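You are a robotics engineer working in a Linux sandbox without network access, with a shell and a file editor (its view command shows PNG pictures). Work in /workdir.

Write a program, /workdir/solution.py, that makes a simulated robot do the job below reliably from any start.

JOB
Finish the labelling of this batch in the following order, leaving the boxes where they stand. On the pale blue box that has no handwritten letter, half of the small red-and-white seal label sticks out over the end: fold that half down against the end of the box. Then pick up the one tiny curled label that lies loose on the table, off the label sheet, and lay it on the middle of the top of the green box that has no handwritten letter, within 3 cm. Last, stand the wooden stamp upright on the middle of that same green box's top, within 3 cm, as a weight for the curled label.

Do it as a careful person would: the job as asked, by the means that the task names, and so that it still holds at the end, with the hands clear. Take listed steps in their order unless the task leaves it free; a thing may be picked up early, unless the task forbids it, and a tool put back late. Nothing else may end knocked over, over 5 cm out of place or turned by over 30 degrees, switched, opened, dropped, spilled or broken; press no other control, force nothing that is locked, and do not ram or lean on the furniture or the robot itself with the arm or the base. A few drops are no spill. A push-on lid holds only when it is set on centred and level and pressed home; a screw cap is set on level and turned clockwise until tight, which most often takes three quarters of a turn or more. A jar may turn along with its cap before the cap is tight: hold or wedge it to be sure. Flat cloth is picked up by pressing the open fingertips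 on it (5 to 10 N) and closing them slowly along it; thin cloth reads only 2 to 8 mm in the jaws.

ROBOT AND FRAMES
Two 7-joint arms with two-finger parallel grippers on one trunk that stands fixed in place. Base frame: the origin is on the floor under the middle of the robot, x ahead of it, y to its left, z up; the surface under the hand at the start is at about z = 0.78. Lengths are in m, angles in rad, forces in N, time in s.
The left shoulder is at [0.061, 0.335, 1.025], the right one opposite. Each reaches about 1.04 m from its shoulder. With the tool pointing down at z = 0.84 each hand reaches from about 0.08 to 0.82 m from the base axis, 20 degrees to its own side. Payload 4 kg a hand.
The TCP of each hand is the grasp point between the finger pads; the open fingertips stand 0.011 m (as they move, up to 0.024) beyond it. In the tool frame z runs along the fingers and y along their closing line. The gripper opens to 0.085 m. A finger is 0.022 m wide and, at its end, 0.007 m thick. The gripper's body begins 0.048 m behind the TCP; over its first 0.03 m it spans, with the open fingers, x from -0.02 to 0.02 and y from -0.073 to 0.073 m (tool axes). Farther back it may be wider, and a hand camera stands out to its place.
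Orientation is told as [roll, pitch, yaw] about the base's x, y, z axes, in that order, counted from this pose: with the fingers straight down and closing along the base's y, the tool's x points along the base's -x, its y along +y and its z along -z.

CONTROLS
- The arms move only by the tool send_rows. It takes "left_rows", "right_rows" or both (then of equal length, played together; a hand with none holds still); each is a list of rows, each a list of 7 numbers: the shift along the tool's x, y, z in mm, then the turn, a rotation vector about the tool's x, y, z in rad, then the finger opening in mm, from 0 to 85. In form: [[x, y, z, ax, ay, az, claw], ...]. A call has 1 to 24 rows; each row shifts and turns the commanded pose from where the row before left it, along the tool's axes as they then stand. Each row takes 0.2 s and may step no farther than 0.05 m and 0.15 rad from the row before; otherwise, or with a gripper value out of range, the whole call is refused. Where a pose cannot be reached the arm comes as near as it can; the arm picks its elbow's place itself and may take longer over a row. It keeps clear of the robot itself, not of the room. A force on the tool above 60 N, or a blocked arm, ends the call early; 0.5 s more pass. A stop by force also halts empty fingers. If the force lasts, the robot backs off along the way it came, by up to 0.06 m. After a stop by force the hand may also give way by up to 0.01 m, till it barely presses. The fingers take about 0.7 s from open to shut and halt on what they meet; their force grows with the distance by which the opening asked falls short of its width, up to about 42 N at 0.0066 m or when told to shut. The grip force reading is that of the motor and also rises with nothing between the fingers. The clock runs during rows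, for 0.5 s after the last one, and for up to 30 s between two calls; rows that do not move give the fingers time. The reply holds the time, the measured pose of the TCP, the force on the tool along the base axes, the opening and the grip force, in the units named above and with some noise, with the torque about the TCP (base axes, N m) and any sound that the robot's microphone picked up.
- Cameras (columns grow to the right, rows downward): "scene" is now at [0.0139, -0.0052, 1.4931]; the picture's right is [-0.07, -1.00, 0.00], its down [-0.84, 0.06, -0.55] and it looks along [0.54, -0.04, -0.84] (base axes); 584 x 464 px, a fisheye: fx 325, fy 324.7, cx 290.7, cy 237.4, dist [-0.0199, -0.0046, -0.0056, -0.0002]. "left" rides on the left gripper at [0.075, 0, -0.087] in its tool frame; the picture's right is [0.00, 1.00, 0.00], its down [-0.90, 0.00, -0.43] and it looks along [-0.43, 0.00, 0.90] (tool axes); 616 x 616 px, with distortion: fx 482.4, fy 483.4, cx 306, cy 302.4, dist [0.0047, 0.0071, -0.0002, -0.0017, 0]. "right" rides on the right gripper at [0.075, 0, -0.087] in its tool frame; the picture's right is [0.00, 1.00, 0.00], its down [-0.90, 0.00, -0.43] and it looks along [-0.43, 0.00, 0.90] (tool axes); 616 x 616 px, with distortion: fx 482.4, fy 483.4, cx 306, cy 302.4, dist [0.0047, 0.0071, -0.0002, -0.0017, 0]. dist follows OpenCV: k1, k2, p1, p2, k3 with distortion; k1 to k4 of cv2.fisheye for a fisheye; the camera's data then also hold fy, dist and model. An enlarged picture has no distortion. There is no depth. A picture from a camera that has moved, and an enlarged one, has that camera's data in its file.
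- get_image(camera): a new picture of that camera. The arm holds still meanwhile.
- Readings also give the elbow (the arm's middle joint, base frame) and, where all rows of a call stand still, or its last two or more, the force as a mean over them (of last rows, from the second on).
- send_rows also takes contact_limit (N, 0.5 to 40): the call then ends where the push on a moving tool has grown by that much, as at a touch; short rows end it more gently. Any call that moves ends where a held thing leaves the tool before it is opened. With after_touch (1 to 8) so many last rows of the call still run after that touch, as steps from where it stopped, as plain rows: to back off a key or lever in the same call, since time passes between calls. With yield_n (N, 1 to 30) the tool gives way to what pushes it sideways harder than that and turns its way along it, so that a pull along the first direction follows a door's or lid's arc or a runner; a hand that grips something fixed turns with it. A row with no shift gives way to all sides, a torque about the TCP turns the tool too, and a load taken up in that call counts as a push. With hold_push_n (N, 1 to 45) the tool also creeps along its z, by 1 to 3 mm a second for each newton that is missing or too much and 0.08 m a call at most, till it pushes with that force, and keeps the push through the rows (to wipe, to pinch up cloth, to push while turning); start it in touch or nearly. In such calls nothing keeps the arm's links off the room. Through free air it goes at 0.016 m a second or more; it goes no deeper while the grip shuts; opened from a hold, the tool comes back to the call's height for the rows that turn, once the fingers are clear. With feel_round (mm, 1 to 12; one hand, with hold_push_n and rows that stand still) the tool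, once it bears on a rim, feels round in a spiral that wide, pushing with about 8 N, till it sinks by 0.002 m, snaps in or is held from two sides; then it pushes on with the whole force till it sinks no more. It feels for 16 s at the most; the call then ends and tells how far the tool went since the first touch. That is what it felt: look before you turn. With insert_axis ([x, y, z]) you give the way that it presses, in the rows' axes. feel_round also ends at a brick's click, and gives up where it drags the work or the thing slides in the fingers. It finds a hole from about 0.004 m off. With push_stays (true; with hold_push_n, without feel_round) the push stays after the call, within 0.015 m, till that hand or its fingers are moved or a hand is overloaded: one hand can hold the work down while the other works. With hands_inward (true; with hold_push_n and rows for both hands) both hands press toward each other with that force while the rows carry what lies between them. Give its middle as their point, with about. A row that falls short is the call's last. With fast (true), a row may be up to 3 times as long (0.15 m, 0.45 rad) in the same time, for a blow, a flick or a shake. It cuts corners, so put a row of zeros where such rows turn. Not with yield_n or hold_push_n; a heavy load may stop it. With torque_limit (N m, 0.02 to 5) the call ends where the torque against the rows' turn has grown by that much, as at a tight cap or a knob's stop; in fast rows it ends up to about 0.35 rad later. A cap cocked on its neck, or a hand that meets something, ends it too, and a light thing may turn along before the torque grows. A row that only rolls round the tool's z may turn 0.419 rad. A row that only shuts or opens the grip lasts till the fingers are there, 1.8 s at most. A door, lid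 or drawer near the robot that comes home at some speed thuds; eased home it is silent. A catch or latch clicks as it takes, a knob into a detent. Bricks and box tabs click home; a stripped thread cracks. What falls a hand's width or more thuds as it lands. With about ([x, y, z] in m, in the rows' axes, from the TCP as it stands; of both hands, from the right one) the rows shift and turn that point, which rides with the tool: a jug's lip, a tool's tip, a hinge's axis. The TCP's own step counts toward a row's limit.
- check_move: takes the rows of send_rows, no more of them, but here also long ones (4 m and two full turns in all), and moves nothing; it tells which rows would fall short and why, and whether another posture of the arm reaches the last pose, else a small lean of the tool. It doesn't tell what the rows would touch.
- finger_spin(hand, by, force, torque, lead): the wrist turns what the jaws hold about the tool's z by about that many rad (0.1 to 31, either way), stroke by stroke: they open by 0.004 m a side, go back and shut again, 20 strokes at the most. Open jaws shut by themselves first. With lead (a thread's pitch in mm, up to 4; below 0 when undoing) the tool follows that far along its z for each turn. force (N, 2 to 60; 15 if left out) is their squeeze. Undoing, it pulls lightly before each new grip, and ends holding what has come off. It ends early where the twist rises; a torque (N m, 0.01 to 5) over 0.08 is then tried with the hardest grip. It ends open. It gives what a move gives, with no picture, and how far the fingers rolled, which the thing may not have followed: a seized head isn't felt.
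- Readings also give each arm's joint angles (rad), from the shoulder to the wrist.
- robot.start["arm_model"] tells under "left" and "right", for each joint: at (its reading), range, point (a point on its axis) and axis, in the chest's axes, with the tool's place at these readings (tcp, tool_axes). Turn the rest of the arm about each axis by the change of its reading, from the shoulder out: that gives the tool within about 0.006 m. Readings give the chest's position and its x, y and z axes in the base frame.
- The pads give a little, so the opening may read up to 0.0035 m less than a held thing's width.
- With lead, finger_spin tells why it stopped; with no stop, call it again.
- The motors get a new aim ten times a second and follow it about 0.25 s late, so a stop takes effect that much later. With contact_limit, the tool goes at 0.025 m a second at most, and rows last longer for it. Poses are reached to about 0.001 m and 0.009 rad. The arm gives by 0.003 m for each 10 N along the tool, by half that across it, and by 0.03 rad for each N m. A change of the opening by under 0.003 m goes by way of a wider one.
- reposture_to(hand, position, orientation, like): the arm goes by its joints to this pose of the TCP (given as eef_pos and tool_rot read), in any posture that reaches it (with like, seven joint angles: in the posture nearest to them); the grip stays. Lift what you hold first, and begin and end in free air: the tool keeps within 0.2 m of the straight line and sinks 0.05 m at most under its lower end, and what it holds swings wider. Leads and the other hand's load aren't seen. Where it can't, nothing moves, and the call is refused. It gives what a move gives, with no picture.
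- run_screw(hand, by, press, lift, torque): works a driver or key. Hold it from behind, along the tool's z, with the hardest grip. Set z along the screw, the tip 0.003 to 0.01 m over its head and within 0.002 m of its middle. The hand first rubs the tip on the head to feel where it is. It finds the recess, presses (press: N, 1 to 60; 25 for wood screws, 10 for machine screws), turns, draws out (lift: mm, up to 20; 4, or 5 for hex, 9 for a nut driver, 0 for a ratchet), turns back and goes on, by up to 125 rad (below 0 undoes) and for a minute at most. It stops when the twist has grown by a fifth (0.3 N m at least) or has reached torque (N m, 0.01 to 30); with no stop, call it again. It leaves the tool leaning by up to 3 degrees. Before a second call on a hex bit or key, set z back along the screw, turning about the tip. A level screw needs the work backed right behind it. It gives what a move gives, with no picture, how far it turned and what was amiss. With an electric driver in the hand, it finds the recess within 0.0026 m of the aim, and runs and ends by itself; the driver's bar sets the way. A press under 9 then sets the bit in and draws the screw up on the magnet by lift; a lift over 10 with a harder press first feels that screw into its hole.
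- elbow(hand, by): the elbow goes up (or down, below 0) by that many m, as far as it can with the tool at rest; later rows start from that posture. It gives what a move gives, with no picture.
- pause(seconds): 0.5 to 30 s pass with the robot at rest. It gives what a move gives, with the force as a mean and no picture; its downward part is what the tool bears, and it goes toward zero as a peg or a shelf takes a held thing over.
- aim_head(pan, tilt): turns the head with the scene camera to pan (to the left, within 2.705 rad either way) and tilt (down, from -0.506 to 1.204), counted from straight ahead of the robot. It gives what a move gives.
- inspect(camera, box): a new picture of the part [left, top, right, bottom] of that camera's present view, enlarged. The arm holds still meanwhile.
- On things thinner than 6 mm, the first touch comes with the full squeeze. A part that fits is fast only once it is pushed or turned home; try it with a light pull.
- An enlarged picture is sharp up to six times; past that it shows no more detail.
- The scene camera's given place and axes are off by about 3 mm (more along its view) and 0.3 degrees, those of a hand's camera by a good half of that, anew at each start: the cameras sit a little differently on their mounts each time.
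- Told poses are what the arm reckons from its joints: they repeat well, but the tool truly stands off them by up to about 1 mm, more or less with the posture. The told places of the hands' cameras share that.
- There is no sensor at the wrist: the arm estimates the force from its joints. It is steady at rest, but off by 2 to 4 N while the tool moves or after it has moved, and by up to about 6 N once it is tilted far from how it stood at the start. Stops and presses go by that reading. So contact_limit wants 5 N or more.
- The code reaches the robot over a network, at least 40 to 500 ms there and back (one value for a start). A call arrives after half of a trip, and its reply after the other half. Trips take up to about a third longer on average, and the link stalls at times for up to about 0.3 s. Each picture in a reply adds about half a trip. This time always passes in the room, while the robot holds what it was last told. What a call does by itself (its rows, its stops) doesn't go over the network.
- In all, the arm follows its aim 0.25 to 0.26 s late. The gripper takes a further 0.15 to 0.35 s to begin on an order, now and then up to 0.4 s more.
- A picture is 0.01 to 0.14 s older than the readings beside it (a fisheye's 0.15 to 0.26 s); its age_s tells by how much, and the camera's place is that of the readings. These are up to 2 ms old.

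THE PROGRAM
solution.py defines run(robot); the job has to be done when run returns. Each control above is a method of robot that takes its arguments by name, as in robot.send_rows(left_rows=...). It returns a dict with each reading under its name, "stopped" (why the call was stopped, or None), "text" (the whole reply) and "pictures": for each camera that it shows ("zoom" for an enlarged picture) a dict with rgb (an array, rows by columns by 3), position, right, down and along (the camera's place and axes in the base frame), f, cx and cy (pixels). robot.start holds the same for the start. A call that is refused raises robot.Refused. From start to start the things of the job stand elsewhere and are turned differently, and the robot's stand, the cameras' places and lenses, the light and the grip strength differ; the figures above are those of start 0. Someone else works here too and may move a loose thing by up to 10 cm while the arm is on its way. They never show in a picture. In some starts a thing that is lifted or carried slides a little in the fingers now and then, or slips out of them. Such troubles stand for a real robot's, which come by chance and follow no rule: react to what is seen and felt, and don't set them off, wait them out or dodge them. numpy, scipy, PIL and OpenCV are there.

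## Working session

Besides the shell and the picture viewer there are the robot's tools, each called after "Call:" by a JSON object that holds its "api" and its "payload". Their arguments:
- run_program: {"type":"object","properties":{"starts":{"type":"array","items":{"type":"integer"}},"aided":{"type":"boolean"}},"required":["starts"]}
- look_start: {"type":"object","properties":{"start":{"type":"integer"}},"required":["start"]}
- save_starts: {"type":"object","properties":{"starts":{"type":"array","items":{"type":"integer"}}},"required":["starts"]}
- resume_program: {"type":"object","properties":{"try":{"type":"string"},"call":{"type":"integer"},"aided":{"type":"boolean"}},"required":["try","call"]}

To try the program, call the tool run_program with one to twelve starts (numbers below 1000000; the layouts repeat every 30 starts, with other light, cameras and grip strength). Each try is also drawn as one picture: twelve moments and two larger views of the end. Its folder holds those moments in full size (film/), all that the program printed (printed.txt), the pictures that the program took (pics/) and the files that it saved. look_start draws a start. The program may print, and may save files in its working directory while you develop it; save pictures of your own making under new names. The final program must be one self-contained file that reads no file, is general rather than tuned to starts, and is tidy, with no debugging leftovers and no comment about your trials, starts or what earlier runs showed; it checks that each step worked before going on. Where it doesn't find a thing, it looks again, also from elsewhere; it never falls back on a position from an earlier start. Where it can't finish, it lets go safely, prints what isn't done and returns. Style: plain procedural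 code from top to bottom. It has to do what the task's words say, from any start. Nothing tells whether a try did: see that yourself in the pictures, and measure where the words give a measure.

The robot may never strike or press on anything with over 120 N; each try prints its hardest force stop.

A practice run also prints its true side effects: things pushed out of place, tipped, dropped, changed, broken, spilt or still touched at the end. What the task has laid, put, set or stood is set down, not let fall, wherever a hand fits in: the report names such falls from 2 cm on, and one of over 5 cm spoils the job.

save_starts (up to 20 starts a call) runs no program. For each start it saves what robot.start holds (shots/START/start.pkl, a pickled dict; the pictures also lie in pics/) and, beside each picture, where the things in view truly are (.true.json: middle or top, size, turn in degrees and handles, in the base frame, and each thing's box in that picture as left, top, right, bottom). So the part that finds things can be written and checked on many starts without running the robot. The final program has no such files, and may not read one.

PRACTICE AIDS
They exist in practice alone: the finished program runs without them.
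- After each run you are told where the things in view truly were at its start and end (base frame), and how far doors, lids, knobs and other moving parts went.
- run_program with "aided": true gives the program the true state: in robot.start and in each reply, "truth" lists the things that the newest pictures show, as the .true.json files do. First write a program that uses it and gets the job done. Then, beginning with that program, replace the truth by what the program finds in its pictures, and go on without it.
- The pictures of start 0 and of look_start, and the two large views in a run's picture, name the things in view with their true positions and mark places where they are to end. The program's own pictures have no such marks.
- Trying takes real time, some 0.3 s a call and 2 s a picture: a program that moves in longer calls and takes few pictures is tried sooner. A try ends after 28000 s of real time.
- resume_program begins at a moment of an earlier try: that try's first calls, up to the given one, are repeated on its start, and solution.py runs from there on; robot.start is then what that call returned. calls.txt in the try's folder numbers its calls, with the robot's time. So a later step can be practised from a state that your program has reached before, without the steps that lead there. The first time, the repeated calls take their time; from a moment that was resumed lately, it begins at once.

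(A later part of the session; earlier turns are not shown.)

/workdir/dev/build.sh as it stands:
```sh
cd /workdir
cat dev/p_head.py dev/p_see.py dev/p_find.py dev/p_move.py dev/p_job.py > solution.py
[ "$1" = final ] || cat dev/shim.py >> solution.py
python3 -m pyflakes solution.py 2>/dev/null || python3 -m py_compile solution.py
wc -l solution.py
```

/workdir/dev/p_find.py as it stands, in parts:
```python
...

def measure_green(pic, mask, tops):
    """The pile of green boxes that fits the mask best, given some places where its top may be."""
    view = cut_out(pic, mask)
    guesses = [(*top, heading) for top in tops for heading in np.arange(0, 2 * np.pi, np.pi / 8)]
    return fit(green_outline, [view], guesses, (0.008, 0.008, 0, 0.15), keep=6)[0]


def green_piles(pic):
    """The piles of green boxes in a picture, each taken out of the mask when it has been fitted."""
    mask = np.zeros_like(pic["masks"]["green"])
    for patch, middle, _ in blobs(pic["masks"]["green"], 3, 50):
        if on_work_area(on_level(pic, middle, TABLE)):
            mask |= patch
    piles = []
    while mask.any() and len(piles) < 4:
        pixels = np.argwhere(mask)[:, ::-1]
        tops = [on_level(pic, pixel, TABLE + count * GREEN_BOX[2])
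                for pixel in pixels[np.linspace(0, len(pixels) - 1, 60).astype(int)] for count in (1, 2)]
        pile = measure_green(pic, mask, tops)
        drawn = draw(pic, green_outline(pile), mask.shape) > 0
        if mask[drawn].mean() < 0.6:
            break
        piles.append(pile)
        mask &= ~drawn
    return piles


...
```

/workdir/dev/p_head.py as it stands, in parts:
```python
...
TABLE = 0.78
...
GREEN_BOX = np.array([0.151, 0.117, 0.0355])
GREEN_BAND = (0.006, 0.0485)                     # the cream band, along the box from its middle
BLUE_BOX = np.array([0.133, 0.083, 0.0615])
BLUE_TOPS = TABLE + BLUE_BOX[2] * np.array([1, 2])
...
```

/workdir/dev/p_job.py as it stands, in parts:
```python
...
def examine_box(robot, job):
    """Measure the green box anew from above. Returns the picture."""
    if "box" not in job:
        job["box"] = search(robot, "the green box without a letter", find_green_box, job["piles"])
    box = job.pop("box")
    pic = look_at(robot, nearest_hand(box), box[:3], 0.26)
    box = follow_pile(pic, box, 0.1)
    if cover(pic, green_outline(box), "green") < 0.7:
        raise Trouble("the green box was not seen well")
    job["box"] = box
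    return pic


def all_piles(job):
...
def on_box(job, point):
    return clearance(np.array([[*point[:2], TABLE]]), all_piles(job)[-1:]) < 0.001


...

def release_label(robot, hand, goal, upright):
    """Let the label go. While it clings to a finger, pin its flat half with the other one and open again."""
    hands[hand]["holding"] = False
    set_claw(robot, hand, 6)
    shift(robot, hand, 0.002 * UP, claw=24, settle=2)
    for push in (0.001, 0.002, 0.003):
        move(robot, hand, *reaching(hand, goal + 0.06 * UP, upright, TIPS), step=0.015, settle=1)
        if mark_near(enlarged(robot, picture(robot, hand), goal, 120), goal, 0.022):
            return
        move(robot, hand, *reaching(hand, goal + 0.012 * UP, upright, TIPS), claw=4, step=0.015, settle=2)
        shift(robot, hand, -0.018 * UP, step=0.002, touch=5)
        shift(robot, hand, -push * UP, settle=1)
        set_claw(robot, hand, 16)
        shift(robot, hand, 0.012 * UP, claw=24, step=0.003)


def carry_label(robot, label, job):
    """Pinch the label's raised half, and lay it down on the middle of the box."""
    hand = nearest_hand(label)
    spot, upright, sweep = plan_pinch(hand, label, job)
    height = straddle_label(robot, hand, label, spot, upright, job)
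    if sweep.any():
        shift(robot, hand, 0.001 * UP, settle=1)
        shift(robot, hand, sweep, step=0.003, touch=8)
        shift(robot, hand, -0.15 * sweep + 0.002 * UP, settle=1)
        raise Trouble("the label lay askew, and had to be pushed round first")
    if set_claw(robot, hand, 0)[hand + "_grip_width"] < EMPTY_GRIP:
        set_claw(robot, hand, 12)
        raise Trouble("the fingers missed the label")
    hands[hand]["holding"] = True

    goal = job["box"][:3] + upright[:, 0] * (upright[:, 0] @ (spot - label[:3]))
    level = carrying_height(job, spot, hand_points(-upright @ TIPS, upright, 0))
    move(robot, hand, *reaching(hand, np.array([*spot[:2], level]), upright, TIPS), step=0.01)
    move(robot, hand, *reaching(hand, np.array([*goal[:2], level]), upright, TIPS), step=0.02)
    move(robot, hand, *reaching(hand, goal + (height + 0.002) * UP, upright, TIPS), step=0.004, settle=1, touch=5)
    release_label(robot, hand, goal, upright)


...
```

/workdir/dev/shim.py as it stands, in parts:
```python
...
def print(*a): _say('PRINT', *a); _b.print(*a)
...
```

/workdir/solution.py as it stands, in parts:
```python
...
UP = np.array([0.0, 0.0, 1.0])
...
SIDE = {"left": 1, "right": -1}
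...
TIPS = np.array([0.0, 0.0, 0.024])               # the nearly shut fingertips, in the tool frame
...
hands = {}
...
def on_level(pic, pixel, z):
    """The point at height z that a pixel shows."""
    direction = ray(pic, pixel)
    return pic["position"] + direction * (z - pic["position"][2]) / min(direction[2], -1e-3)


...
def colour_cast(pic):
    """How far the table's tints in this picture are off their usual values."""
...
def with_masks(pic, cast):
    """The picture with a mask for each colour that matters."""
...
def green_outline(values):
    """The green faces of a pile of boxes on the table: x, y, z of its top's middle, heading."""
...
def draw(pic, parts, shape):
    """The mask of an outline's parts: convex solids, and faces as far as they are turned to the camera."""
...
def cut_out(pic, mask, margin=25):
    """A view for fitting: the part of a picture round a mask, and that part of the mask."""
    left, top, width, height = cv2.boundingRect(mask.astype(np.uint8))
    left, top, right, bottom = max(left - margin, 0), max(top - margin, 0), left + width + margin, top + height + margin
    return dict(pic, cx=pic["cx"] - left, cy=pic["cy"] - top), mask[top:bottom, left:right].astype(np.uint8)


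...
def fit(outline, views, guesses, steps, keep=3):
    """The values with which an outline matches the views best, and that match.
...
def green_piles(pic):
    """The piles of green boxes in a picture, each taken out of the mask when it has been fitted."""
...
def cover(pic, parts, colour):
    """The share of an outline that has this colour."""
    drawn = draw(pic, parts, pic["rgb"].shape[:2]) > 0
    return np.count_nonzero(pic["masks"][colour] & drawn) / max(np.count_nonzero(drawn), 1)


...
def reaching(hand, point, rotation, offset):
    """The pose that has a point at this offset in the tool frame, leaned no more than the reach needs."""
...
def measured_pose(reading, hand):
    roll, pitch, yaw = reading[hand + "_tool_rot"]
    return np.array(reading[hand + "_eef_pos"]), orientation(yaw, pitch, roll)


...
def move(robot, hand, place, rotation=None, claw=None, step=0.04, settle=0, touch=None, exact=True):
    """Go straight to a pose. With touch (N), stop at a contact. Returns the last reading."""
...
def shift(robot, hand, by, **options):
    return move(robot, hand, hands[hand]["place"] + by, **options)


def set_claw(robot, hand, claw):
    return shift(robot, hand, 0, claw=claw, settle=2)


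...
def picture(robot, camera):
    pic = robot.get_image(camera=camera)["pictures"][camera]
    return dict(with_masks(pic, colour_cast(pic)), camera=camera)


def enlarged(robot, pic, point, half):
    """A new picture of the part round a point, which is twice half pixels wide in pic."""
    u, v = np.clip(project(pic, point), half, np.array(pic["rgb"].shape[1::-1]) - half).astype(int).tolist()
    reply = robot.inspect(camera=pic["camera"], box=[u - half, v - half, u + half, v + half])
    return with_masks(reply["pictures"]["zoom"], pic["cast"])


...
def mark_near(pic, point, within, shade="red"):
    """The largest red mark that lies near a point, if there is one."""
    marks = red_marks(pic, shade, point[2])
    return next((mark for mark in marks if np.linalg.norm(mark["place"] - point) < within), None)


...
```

View /workdir/v/a.png

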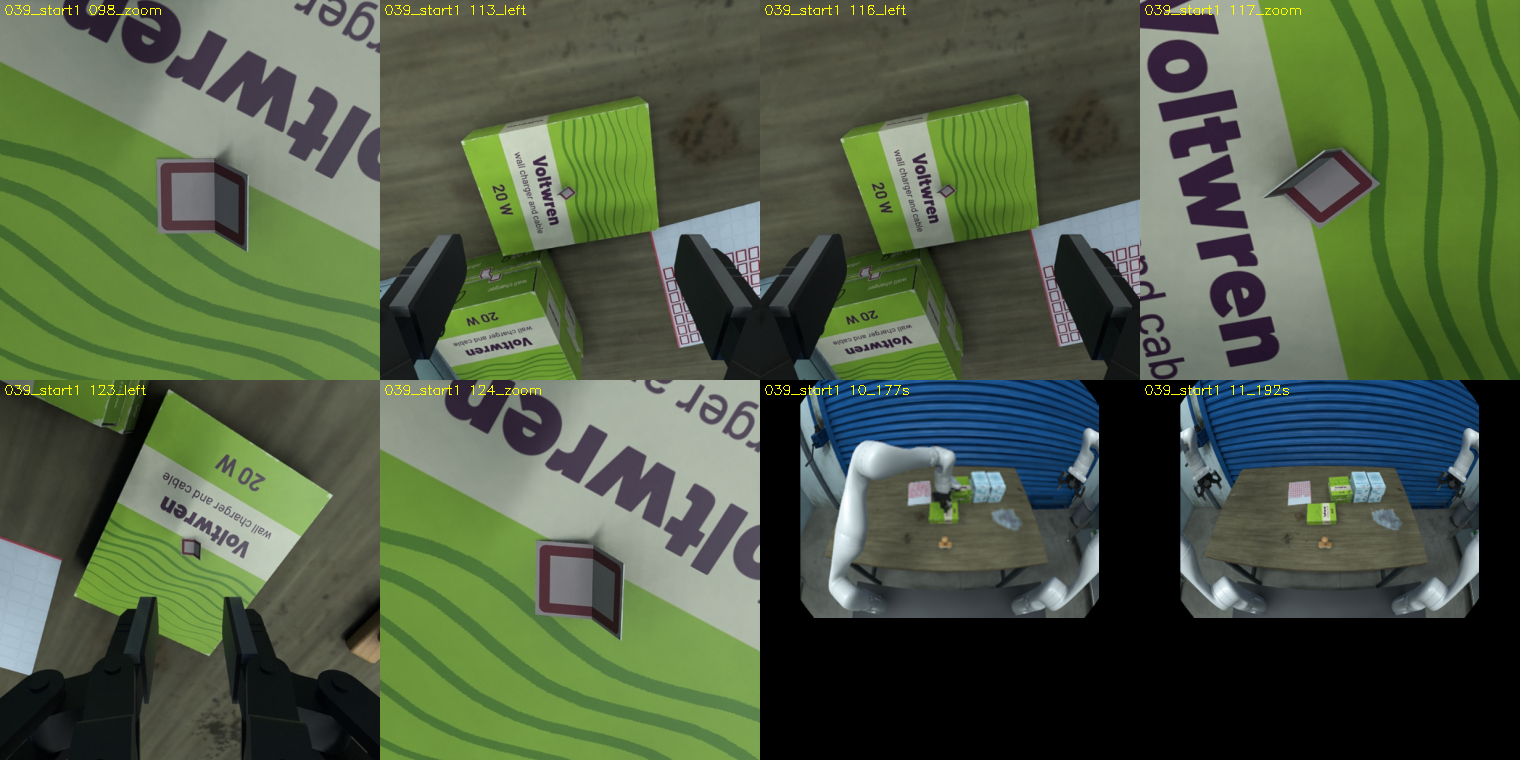

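```bash
cd /workdir && cat > dev/piles.py <<'E'
import sys,json,glob,numpy as np,time
from PIL import Image
from multiprocessing import Pool
sys.path.insert(0,'/workdir')
import solution as S
def load(f):
    j=json.load(open(f[:-4]+'.json')); p={k:(np.array(v) if isinstance(v,list) else v) for k,v in j.items()}
    p['rgb']=np.array(Image.open(f).convert('RGB')); return S.with_masks(p,S.colour_cast(p))
def one(f):
    p=load(f); t=time.process_time(); piles=S.green_piles(p); t=time.process_time()-t
    return f,piles,[S.cover(p,S.green_outline(q),'green') for q in piles],t
fs=[]
for d in sorted(glob.glob('runs/01[34]_*')+glob.glob('runs/022_*')+glob.glob('runs/03[3459]_*')):
    fs+=[f for f in sorted(glob.glob(d+'/pics/*_scene.png'))[1:3]]
with Pool(8) as P: R=P.map(one,fs)
bad=0
for f,piles,c,t in R:
    if sorted(round(q[2],3) for q in piles) not in ([0.815,0.851],[0.816,0.851]):
        bad+=1; print(f,[np.round(q,3).tolist() for q in piles],np.round(c,2))
print(bad,'of',len(R),'time',np.mean([r[3] for r in R]).round(2),'least cover',np.sort([min(r[2]) for r in R if r[2]])[:8].round(2))
E
nproc; time python3 dev/piles.py
```

```text
2
runs/022_start11242/pics/007_scene.png [[0.626, 0.181, 0.851, 4.716], [0.787, 0.093, 0.851, 3.251]] [0.76 0.86]
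runs/033_start30112/pics/040_scene.png [[0.625, 0.178, 0.851, 4.742], [0.788, 0.089, 0.851, 3.248]] [0.78 0.87]
runs/039_start11242/pics/007_scene.png [[0.626, 0.181, 0.851, 4.716], [0.787, 0.093, 0.851, 3.251]] [0.76 0.86]
3 of 141 time 2.44 least cover [0.76 0.76 0.78 0.8  0.8  0.81 0.81 0.81]
real	2m56.999s
user	5m49.274s
sys	0m0.640s
```

```bash
cd /workdir && python3 - <<'E'
s=open('dev/p_find.py').read()
old=s[s.index("def measure_green("):s.index("def green_piles(")]
new='''def measure_green(pic, mask, level):
    """The pile of green boxes with its top at this height that fits a part of the mask best."""
    pixels = np.argwhere(mask)[:, ::-1]
    tops = [on_level(pic, pixel, level) for pixel in pixels[np.linspace(0, len(pixels) - 1, 60).astype(int)]]
    guesses = [(*top, heading) for top in tops for heading in np.arange(0, 2 * np.pi, np.pi / 8)]
    return fit(green_outline, [cut_out(pic, mask)], guesses, (0.008, 0.008, 0, 0.15), keep=5)


'''
s=s.replace(old,new)
old=s[s.index("        pixels = np.argwhere(mask)[:, ::-1]\n        tops"):s.index("        drawn = draw(pic, green_outline(pile), mask.shape) > 0")]
new='''        pile, _ = max((measure_green(pic, mask, level) for level in GREEN_TOPS), key=lambda result: result[1])
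'''
s=s.replace(old,new)
open('dev/p_find.py','w').write(s)
s=open('dev/p_head.py').read()
s=s.replace("BLUE_BOX = np.array","GREEN_TOPS = TABLE + GREEN_BOX[2] * np.array([1, 2])\nBLUE_BOX = np.array",1)
open('dev/p_head.py','w').write(s)
E
sh dev/build.sh final; grep -n -A18 "^def green_piles" solution.py; time python3 dev/piles.py
```

```text
1063 solution.py
352:def green_piles(pic):
353-    """The piles of green boxes in a picture, each taken out of the mask when it has been fitted."""
354-    mask = np.zeros_like(pic["masks"]["green"])
355-    for patch, middle, _ in blobs(pic["masks"]["green"], 3, 50):
356-        if on_work_area(on_level(pic, middle, TABLE)):
357-            mask |= patch
358-    piles = []
359-    while mask.any() and len(piles) < 4:
360-        pile, _ = max((measure_green(pic, mask, level) for level in GREEN_TOPS), key=lambda result: result[1])
361-        drawn = draw(pic, green_outline(pile), mask.shape) > 0
362-        if mask[drawn].mean() < 0.6:
363-            break
364-        piles.append(pile)
365-        mask &= ~drawn
366-    return piles
367-
368-
369-def green_box_ink(pic, pile):
370-    """The area of black strokes on the top of a pile, outside the printed band and wattage."""
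0 of 141 time 2.88 least cover [0.8  0.8  0.8  0.81 0.81 0.81 0.81 0.81]
real	3m28.166s
user	6m51.760s
sys	0m0.549s
```

```bash
cd /workdir && python3 - <<'E'
s=open('dev/p_job.py').read()
old=s[s.index("def release_label("):s.index("def carry_label(")]
new='''def label_is_free(robot, hand, goal, upright):
    """Whether the label stays on the box. Seen from aside, one that clings to a finger lies far off the goal."""
    move(robot, hand, *reaching(hand, goal + 0.02 * UP, upright, TIPS), claw=24, step=0.01)
    move(robot, hand, *reaching(hand, goal + 0.035 * UP - 0.03 * upright[:, 0], upright, TIPS), step=0.015, settle=1)
    return mark_near(enlarged(robot, picture(robot, hand), goal, 120), goal, 0.022) is not None


def release_label(robot, hand, goal, upright):
    """Let the label go. While it clings to a finger, pin its flat half with the other one and open again."""
    hands[hand]["holding"] = False
    set_claw(robot, hand, 6)
    shift(robot, hand, 0.002 * UP, claw=24, settle=2)
    for push in (0.001, 0.002, 0.003):
        if label_is_free(robot, hand, goal, upright):
            return
        move(robot, hand, *reaching(hand, goal + 0.012 * UP, upright, TIPS), claw=4, step=0.015, settle=2)
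        shift(robot, hand, -0.018 * UP, step=0.002, touch=5)
        shift(robot, hand, -push * UP, settle=1)
        set_claw(robot, hand, 16)
        shift(robot, hand, 0.012 * UP, step=0.003)


'''
s=s.replace(old,new)
s=s.replace('''    job["box"] = box
    return pic
''','''    job["box"] = box
    job["piles"] = [pile for pile in job["piles"] if not on_box(job, pile[0])]
    return pic
''')
open('dev/p_job.py','w').write(s)
E
sh dev/build.sh final; cp solution.py dev/final_v2.py
cat > dev/pin.py <<'E'

# ---- dev: pin test
def _truth(robot, tag):
    r = robot.get_image(camera="left")
    print(tag, *[(t["name"][:4], t.get("centre", t.get("top")), t.get("yaw")) for t in r.get("truth", [])
                 if t["name"] == "curled stray label" or t["name"].startswith("face of the half")])
def run(robot):
    for hand in SIDE:
        place, rotation = measured_pose(robot.start, hand)
        hands[hand] = {"place": place, "rotation": rotation, "claw": 24 if hand == "left" else 85, "holding": False}
    hand = "left"
    rot = hands[hand]["rotation"]
    upright = Rotation.align_vectors([-UP], [rot[:, 2]])[0].as_matrix() @ rot
    goal = hands[hand]["place"] + rot @ TIPS
    goal = goal - 0.06 * UP if goal[2] > 0.865 else goal - 0.035 * UP + 0.03 * upright[:, 0]
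    print(goal)
    for push in (0.001, 0.002, 0.003):
        free = label_is_free(robot, hand, goal, upright)
        _truth(robot, f"free {free}")
        if free:
            return
        move(robot, hand, *reaching(hand, goal + 0.012 * UP, upright, TIPS), claw=4, step=0.015, settle=2)
        shift(robot, hand, -0.018 * UP, step=0.002, touch=5)
        shift(robot, hand, -push * UP, settle=1)
        set_claw(robot, hand, 16)
        shift(robot, hand, 0.012 * UP, step=0.003)
E
cat dev/final_v2.py dev/pin.py > solution.py
python3 - <<'E'
import re
L=[l.split() for l in open('/workdir/runs/039_start1/calls.txt') if l[0].isdigit()]
s=''.join({'send_rows':'s','get_image':'g','inspect':'i','reposture_to':'r','pause':'p'}.get(l[-1],'x') for l in L)
print([m.start()+3 for m in re.finditer(r'(?=gigsss)',s)], s)
E
```

```text
1070 solution.py
[57] xrsrsgiirsgsgisrssgisssssspssrsrsgsgisrssgisssssssssssgigssssssssgigsrsgsgisrssgisssssssrsrsgsgisrssgissssssrs
```

Call:
{"api": "resume_program", "payload": {"try": "035_start50374", "call": 82, "aided": true}}

```text
start 50374: the program ran to its end; ended at 157 s after 15 calls; force stops 0; side effects: none; picture: runs/040_start50374/film.png
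truly, at the start (base frame, m): curled stray label middle [0.738, 0.128, 0.78], turned 115.0 degrees; face of the half-sealed charger box top [0.716, 0.03, 0.816], turned 2.0 degrees; rubber stamp middle [0.522, -0.383, 0.819], turned -90.0 degrees; flap of the loosely sealed speaker box middle [0.807, -0.272, 0.874], turned to -0.0 degrees (shut 0.0, open 70.0); half-sealed charger box middle [0.716, 0.03, 0.798], turned 2.0 degrees; flap of the sealed speaker box marked f middle [0.808, -0.181, 0.874], turned to -0.0 degrees (shut 0.0, open 70.0); seal label middle [0.807, -0.269, 0.837], turned 96.0 degrees; flap of the half-sealed charger box middle [0.719, -0.044, 0.797], turned to 0.0 degrees (shut 0.0, open 70.0); curled stray label end middle [0.744, 0.131, 0.784], turned to -64.0 degrees (shut 0.0, open 90.0); seal label middle [0.807, -0.179, 0.837], turned 97.0 degrees; flap of the sealed speaker box marked e middle [0.808, -0.266, 0.812], turned to 0.0 degrees (shut 0.0, open 70.0); flap of the sealed speaker box marked d middle [0.809, -0.18, 0.812], turned to 0.0 degrees (shut 0.0, open 70.0); flap of the sealed charger box marked c middle [0.802, -0.072, 0.832], turned to 0.0 degrees (shut 0.0, open 70.0); loosely sealed speaker box middle [0.872, -0.266, 0.872], turned -85.0 degrees
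truly, at the end (base frame, m): curled stray label middle [0.708, 0.028, 0.82], turned 109.0 degrees; face of the half-sealed charger box top [0.71, 0.027, 0.816], turned 0.0 degrees; rubber stamp middle [0.522, -0.383, 0.819], turned -90.0 degrees; curled stray label end middle [0.712, 0.029, 0.816], turned to -93.4 degrees (shut 0.0, open 90.0); half-sealed charger box middle [0.71, 0.027, 0.798], turned 0.0 degrees; flap of the sealed charger box marked c middle [0.802, -0.072, 0.832], turned to 0.0 degrees (shut 0.0, open 70.0); flap of the sealed charger box marked b middle [0.798, -0.069, 0.799], turned to 0.0 degrees (shut 0.0, open 70.0); label sheet middle [0.806, 0.175, 0.78], turned -83.0 degrees; second strip of backing paper middle [0.838, 0.179, 0.78], turned to -4.0 degrees (shut 0.0, open 100.0); sealed charger box marked c middle [0.875, -0.063, 0.833], turned -84.0 degrees; sealed charger box marked b middle [0.871, -0.06, 0.798], turned 97.0 degrees; flap of the sealed speaker box marked f middle [0.808, -0.181, 0.874], turned to -0.0 degrees (shut 0.0, open 70.0); flap of the sealed speaker box marked d middle [0.809, -0.18, 0.812], turned to 0.0 degrees (shut 0.0, open 70.0); sealed speaker box marked f middle [0.873, -0.176, 0.872], turned -86.0 degrees; sealed speaker box marked d middle [0.874, -0.172, 0.811], turned -83.0 degrees; flap of the loosely sealed speaker box middle [0.807, -0.272, 0.874], turned to -0.0 degrees (shut 0.0, open 70.0)
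truly, parts that move: flap of the loosely sealed speaker box turns from 0 (shut) to 70 (open) degrees: -0 at the start, -0 to -0 on the way, -0 at the end; flap of the sealed speaker box marked f turns from 0 (shut) to 70 (open) degrees: -0 at the start, -0 to -0 on the way, -0 at the end; flap of the half-sealed charger box turns from 0 (shut) to 70 (open) degrees: 0 at the start, 0 to 0 on the way, 0 at the end; curled stray label end turns from 0 (shut) to 90 (open) degrees: -64 at the start, -93.4 to -62.9 on the way, -93.4 at the end; flap of the sealed speaker box marked e turns from 0 (shut) to 70 (open) degrees: 0 at the start, 0 to 0 on the way, 0 at the end; flap of the sealed speaker box marked d turns from 0 (shut) to 70 (open) degrees: 0 at the start, 0 to 0 on the way, 0 at the end; flap of the sealed charger box marked c turns from 0 (shut) to 70 (open) degrees: 0 at the start, 0 to 0 on the way, 0 at the end; flap of the sealed charger box marked b turns from 0 (shut) to 70 (open) degrees: 0 at the start, 0 to 0 on the way, 0 at the end
[0.71546807 0.03029211 0.81533311]
free False ('face', [0.716, 0.03, 0.816], 2.0)
free True ('curl', [0.708, 0.028, 0.82], 109.0) ('face', [0.71, 0.027, 0.816], 0.0)
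```

Call:
{"api": "resume_program", "payload": {"try": "039_start1", "call": 57, "aided": true}}

```text
start 1: the program ran to its end; ended at 107 s after 15 calls; force stops 0; side effects: none; picture: runs/041_start1/film.png
truly, at the start (base frame, m): seal end of the loosely sealed speaker box middle [0.657, -0.271, 0.907], turned to 22.0 degrees (shut 0.0, open 90.0); curled stray label middle [0.588, 0.128, 0.78], turned 115.0 degrees; face of the half-sealed charger box top [0.566, 0.03, 0.816], turned 2.0 degrees; rubber stamp middle [0.377, 0.02, 0.819], turned -90.0 degrees; seal label middle [0.655, -0.271, 0.899], turned 95.0 degrees; flap of the loosely sealed speaker box middle [0.657, -0.272, 0.874], turned to -0.0 degrees (shut 0.0, open 70.0); seal label middle [0.657, -0.182, 0.899], turned 94.0 degrees; seal end of the sealed speaker box marked f middle [0.661, -0.182, 0.903], turned to 90.0 degrees (shut 0.0, open 90.0); seal label middle [0.657, -0.269, 0.837], turned 96.0 degrees; flap of the sealed speaker box marked f middle [0.658, -0.181, 0.874], turned to -0.0 degrees (shut 0.0, open 70.0); flap of the sealed speaker box marked e middle [0.658, -0.266, 0.812], turned to 0.0 degrees (shut 0.0, open 70.0); seal label middle [0.657, -0.179, 0.837], turned 97.0 degrees; loosely sealed speaker box middle [0.722, -0.266, 0.872], turned -85.0 degrees; pocket speaker middle [0.728, -0.266, 0.867], turned -85.0 degrees; flap of the sealed speaker box marked d middle [0.659, -0.18, 0.812], turned to 0.0 degrees (shut 0.0, open 70.0); rear flap of the half-sealed charger box middle [0.563, 0.104, 0.796], turned to 0.0 degrees (shut 0.0, open 70.0)
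truly, at the end (base frame, m): curled stray label middle [0.561, 0.027, 0.82], turned 118.0 degrees; face of the half-sealed charger box top [0.561, 0.028, 0.816], turned 0.0 degrees; rubber stamp middle [0.377, 0.02, 0.819], turned -90.0 degrees; curled stray label end middle [0.565, 0.029, 0.816], turned to -90.6 degrees (shut 0.0, open 90.0); half-sealed charger box middle [0.561, 0.028, 0.798], turned 0.0 degrees; flap of the sealed charger box marked c middle [0.652, -0.072, 0.832], turned to 0.0 degrees (shut 0.0, open 70.0); flap of the sealed charger box marked b middle [0.648, -0.069, 0.799], turned to 0.0 degrees (shut 0.0, open 70.0); label sheet middle [0.656, 0.175, 0.78], turned -83.0 degrees; second strip of backing paper middle [0.688, 0.179, 0.78], turned to -4.0 degrees (shut 0.0, open 100.0); sealed charger box marked c middle [0.725, -0.063, 0.833], turned -84.0 degrees; sealed charger box marked b middle [0.721, -0.06, 0.798], turned 97.0 degrees; flap of the sealed speaker box marked f middle [0.658, -0.181, 0.874], turned to -0.0 degrees (shut 0.0, open 70.0); flap of the sealed speaker box marked d middle [0.659, -0.18, 0.812], turned to 0.0 degrees (shut 0.0, open 70.0); sealed speaker box marked f middle [0.723, -0.176, 0.872], turned -86.0 degrees; sealed speaker box marked d middle [0.724, -0.172, 0.811], turned -83.0 degrees; flap of the loosely sealed speaker box middle [0.657, -0.272, 0.874], turned to -0.0 degrees (shut 0.0, open 70.0)
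truly, parts that move: seal end of the loosely sealed speaker box turns from 0 (shut) to 90 (open) degrees: 22 at the start, 22 to 22 on the way, 22 at the end; flap of the loosely sealed speaker box turns from 0 (shut) to 70 (open) degrees: -0 at the start, -0 to -0 on the way, -0 at the end; seal end of the sealed speaker box marked f turns from 0 (shut) to 90 (open) degrees: 90 at the start, 90 to 90 on the way, 90 at the end; flap of the sealed speaker box marked f turns from 0 (shut) to 70 (open) degrees: -0 at the start, -0 to -0 on the way, -0 at the end; flap of the sealed speaker box marked e turns from 0 (shut) to 70 (open) degrees: 0 at the start, 0 to 0 on the way, 0 at the end; flap of the sealed speaker box marked d turns from 0 (shut) to 70 (open) degrees: 0 at the start, 0 to 0 on the way, 0 at the end; rear flap of the half-sealed charger box turns from 0 (shut) to 70 (open) degrees: 0 at the start, 0 to 0 on the way, 0 at the end; flap of the half-sealed charger box turns from 0 (shut) to 70 (open) degrees: 0 at the start, 0 to 0 on the way, 0 at the end
[0.56704499 0.03234292 0.81570006]
free False ('face', [0.566, 0.03, 0.816], 2.0)
free True ('curl', [0.561, 0.027, 0.82], 118.0) ('face', [0.561, 0.028, 0.816], 0.0)
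```

```bash
cd /workdir && sh dev/build.sh final && cmp solution.py dev/final_v2.py && mkdir -p dev/bak5 && cp dev/p_*.py dev/bak5/ && awk 'length>120' solution.py | wc -l && grep -c "dev\b\|truth\|open(" solution.py; ls runs | grep -c "start6[0-9][0-9][0-9][0-9]"
```

```text
1070 solution.py
0
0
0
```

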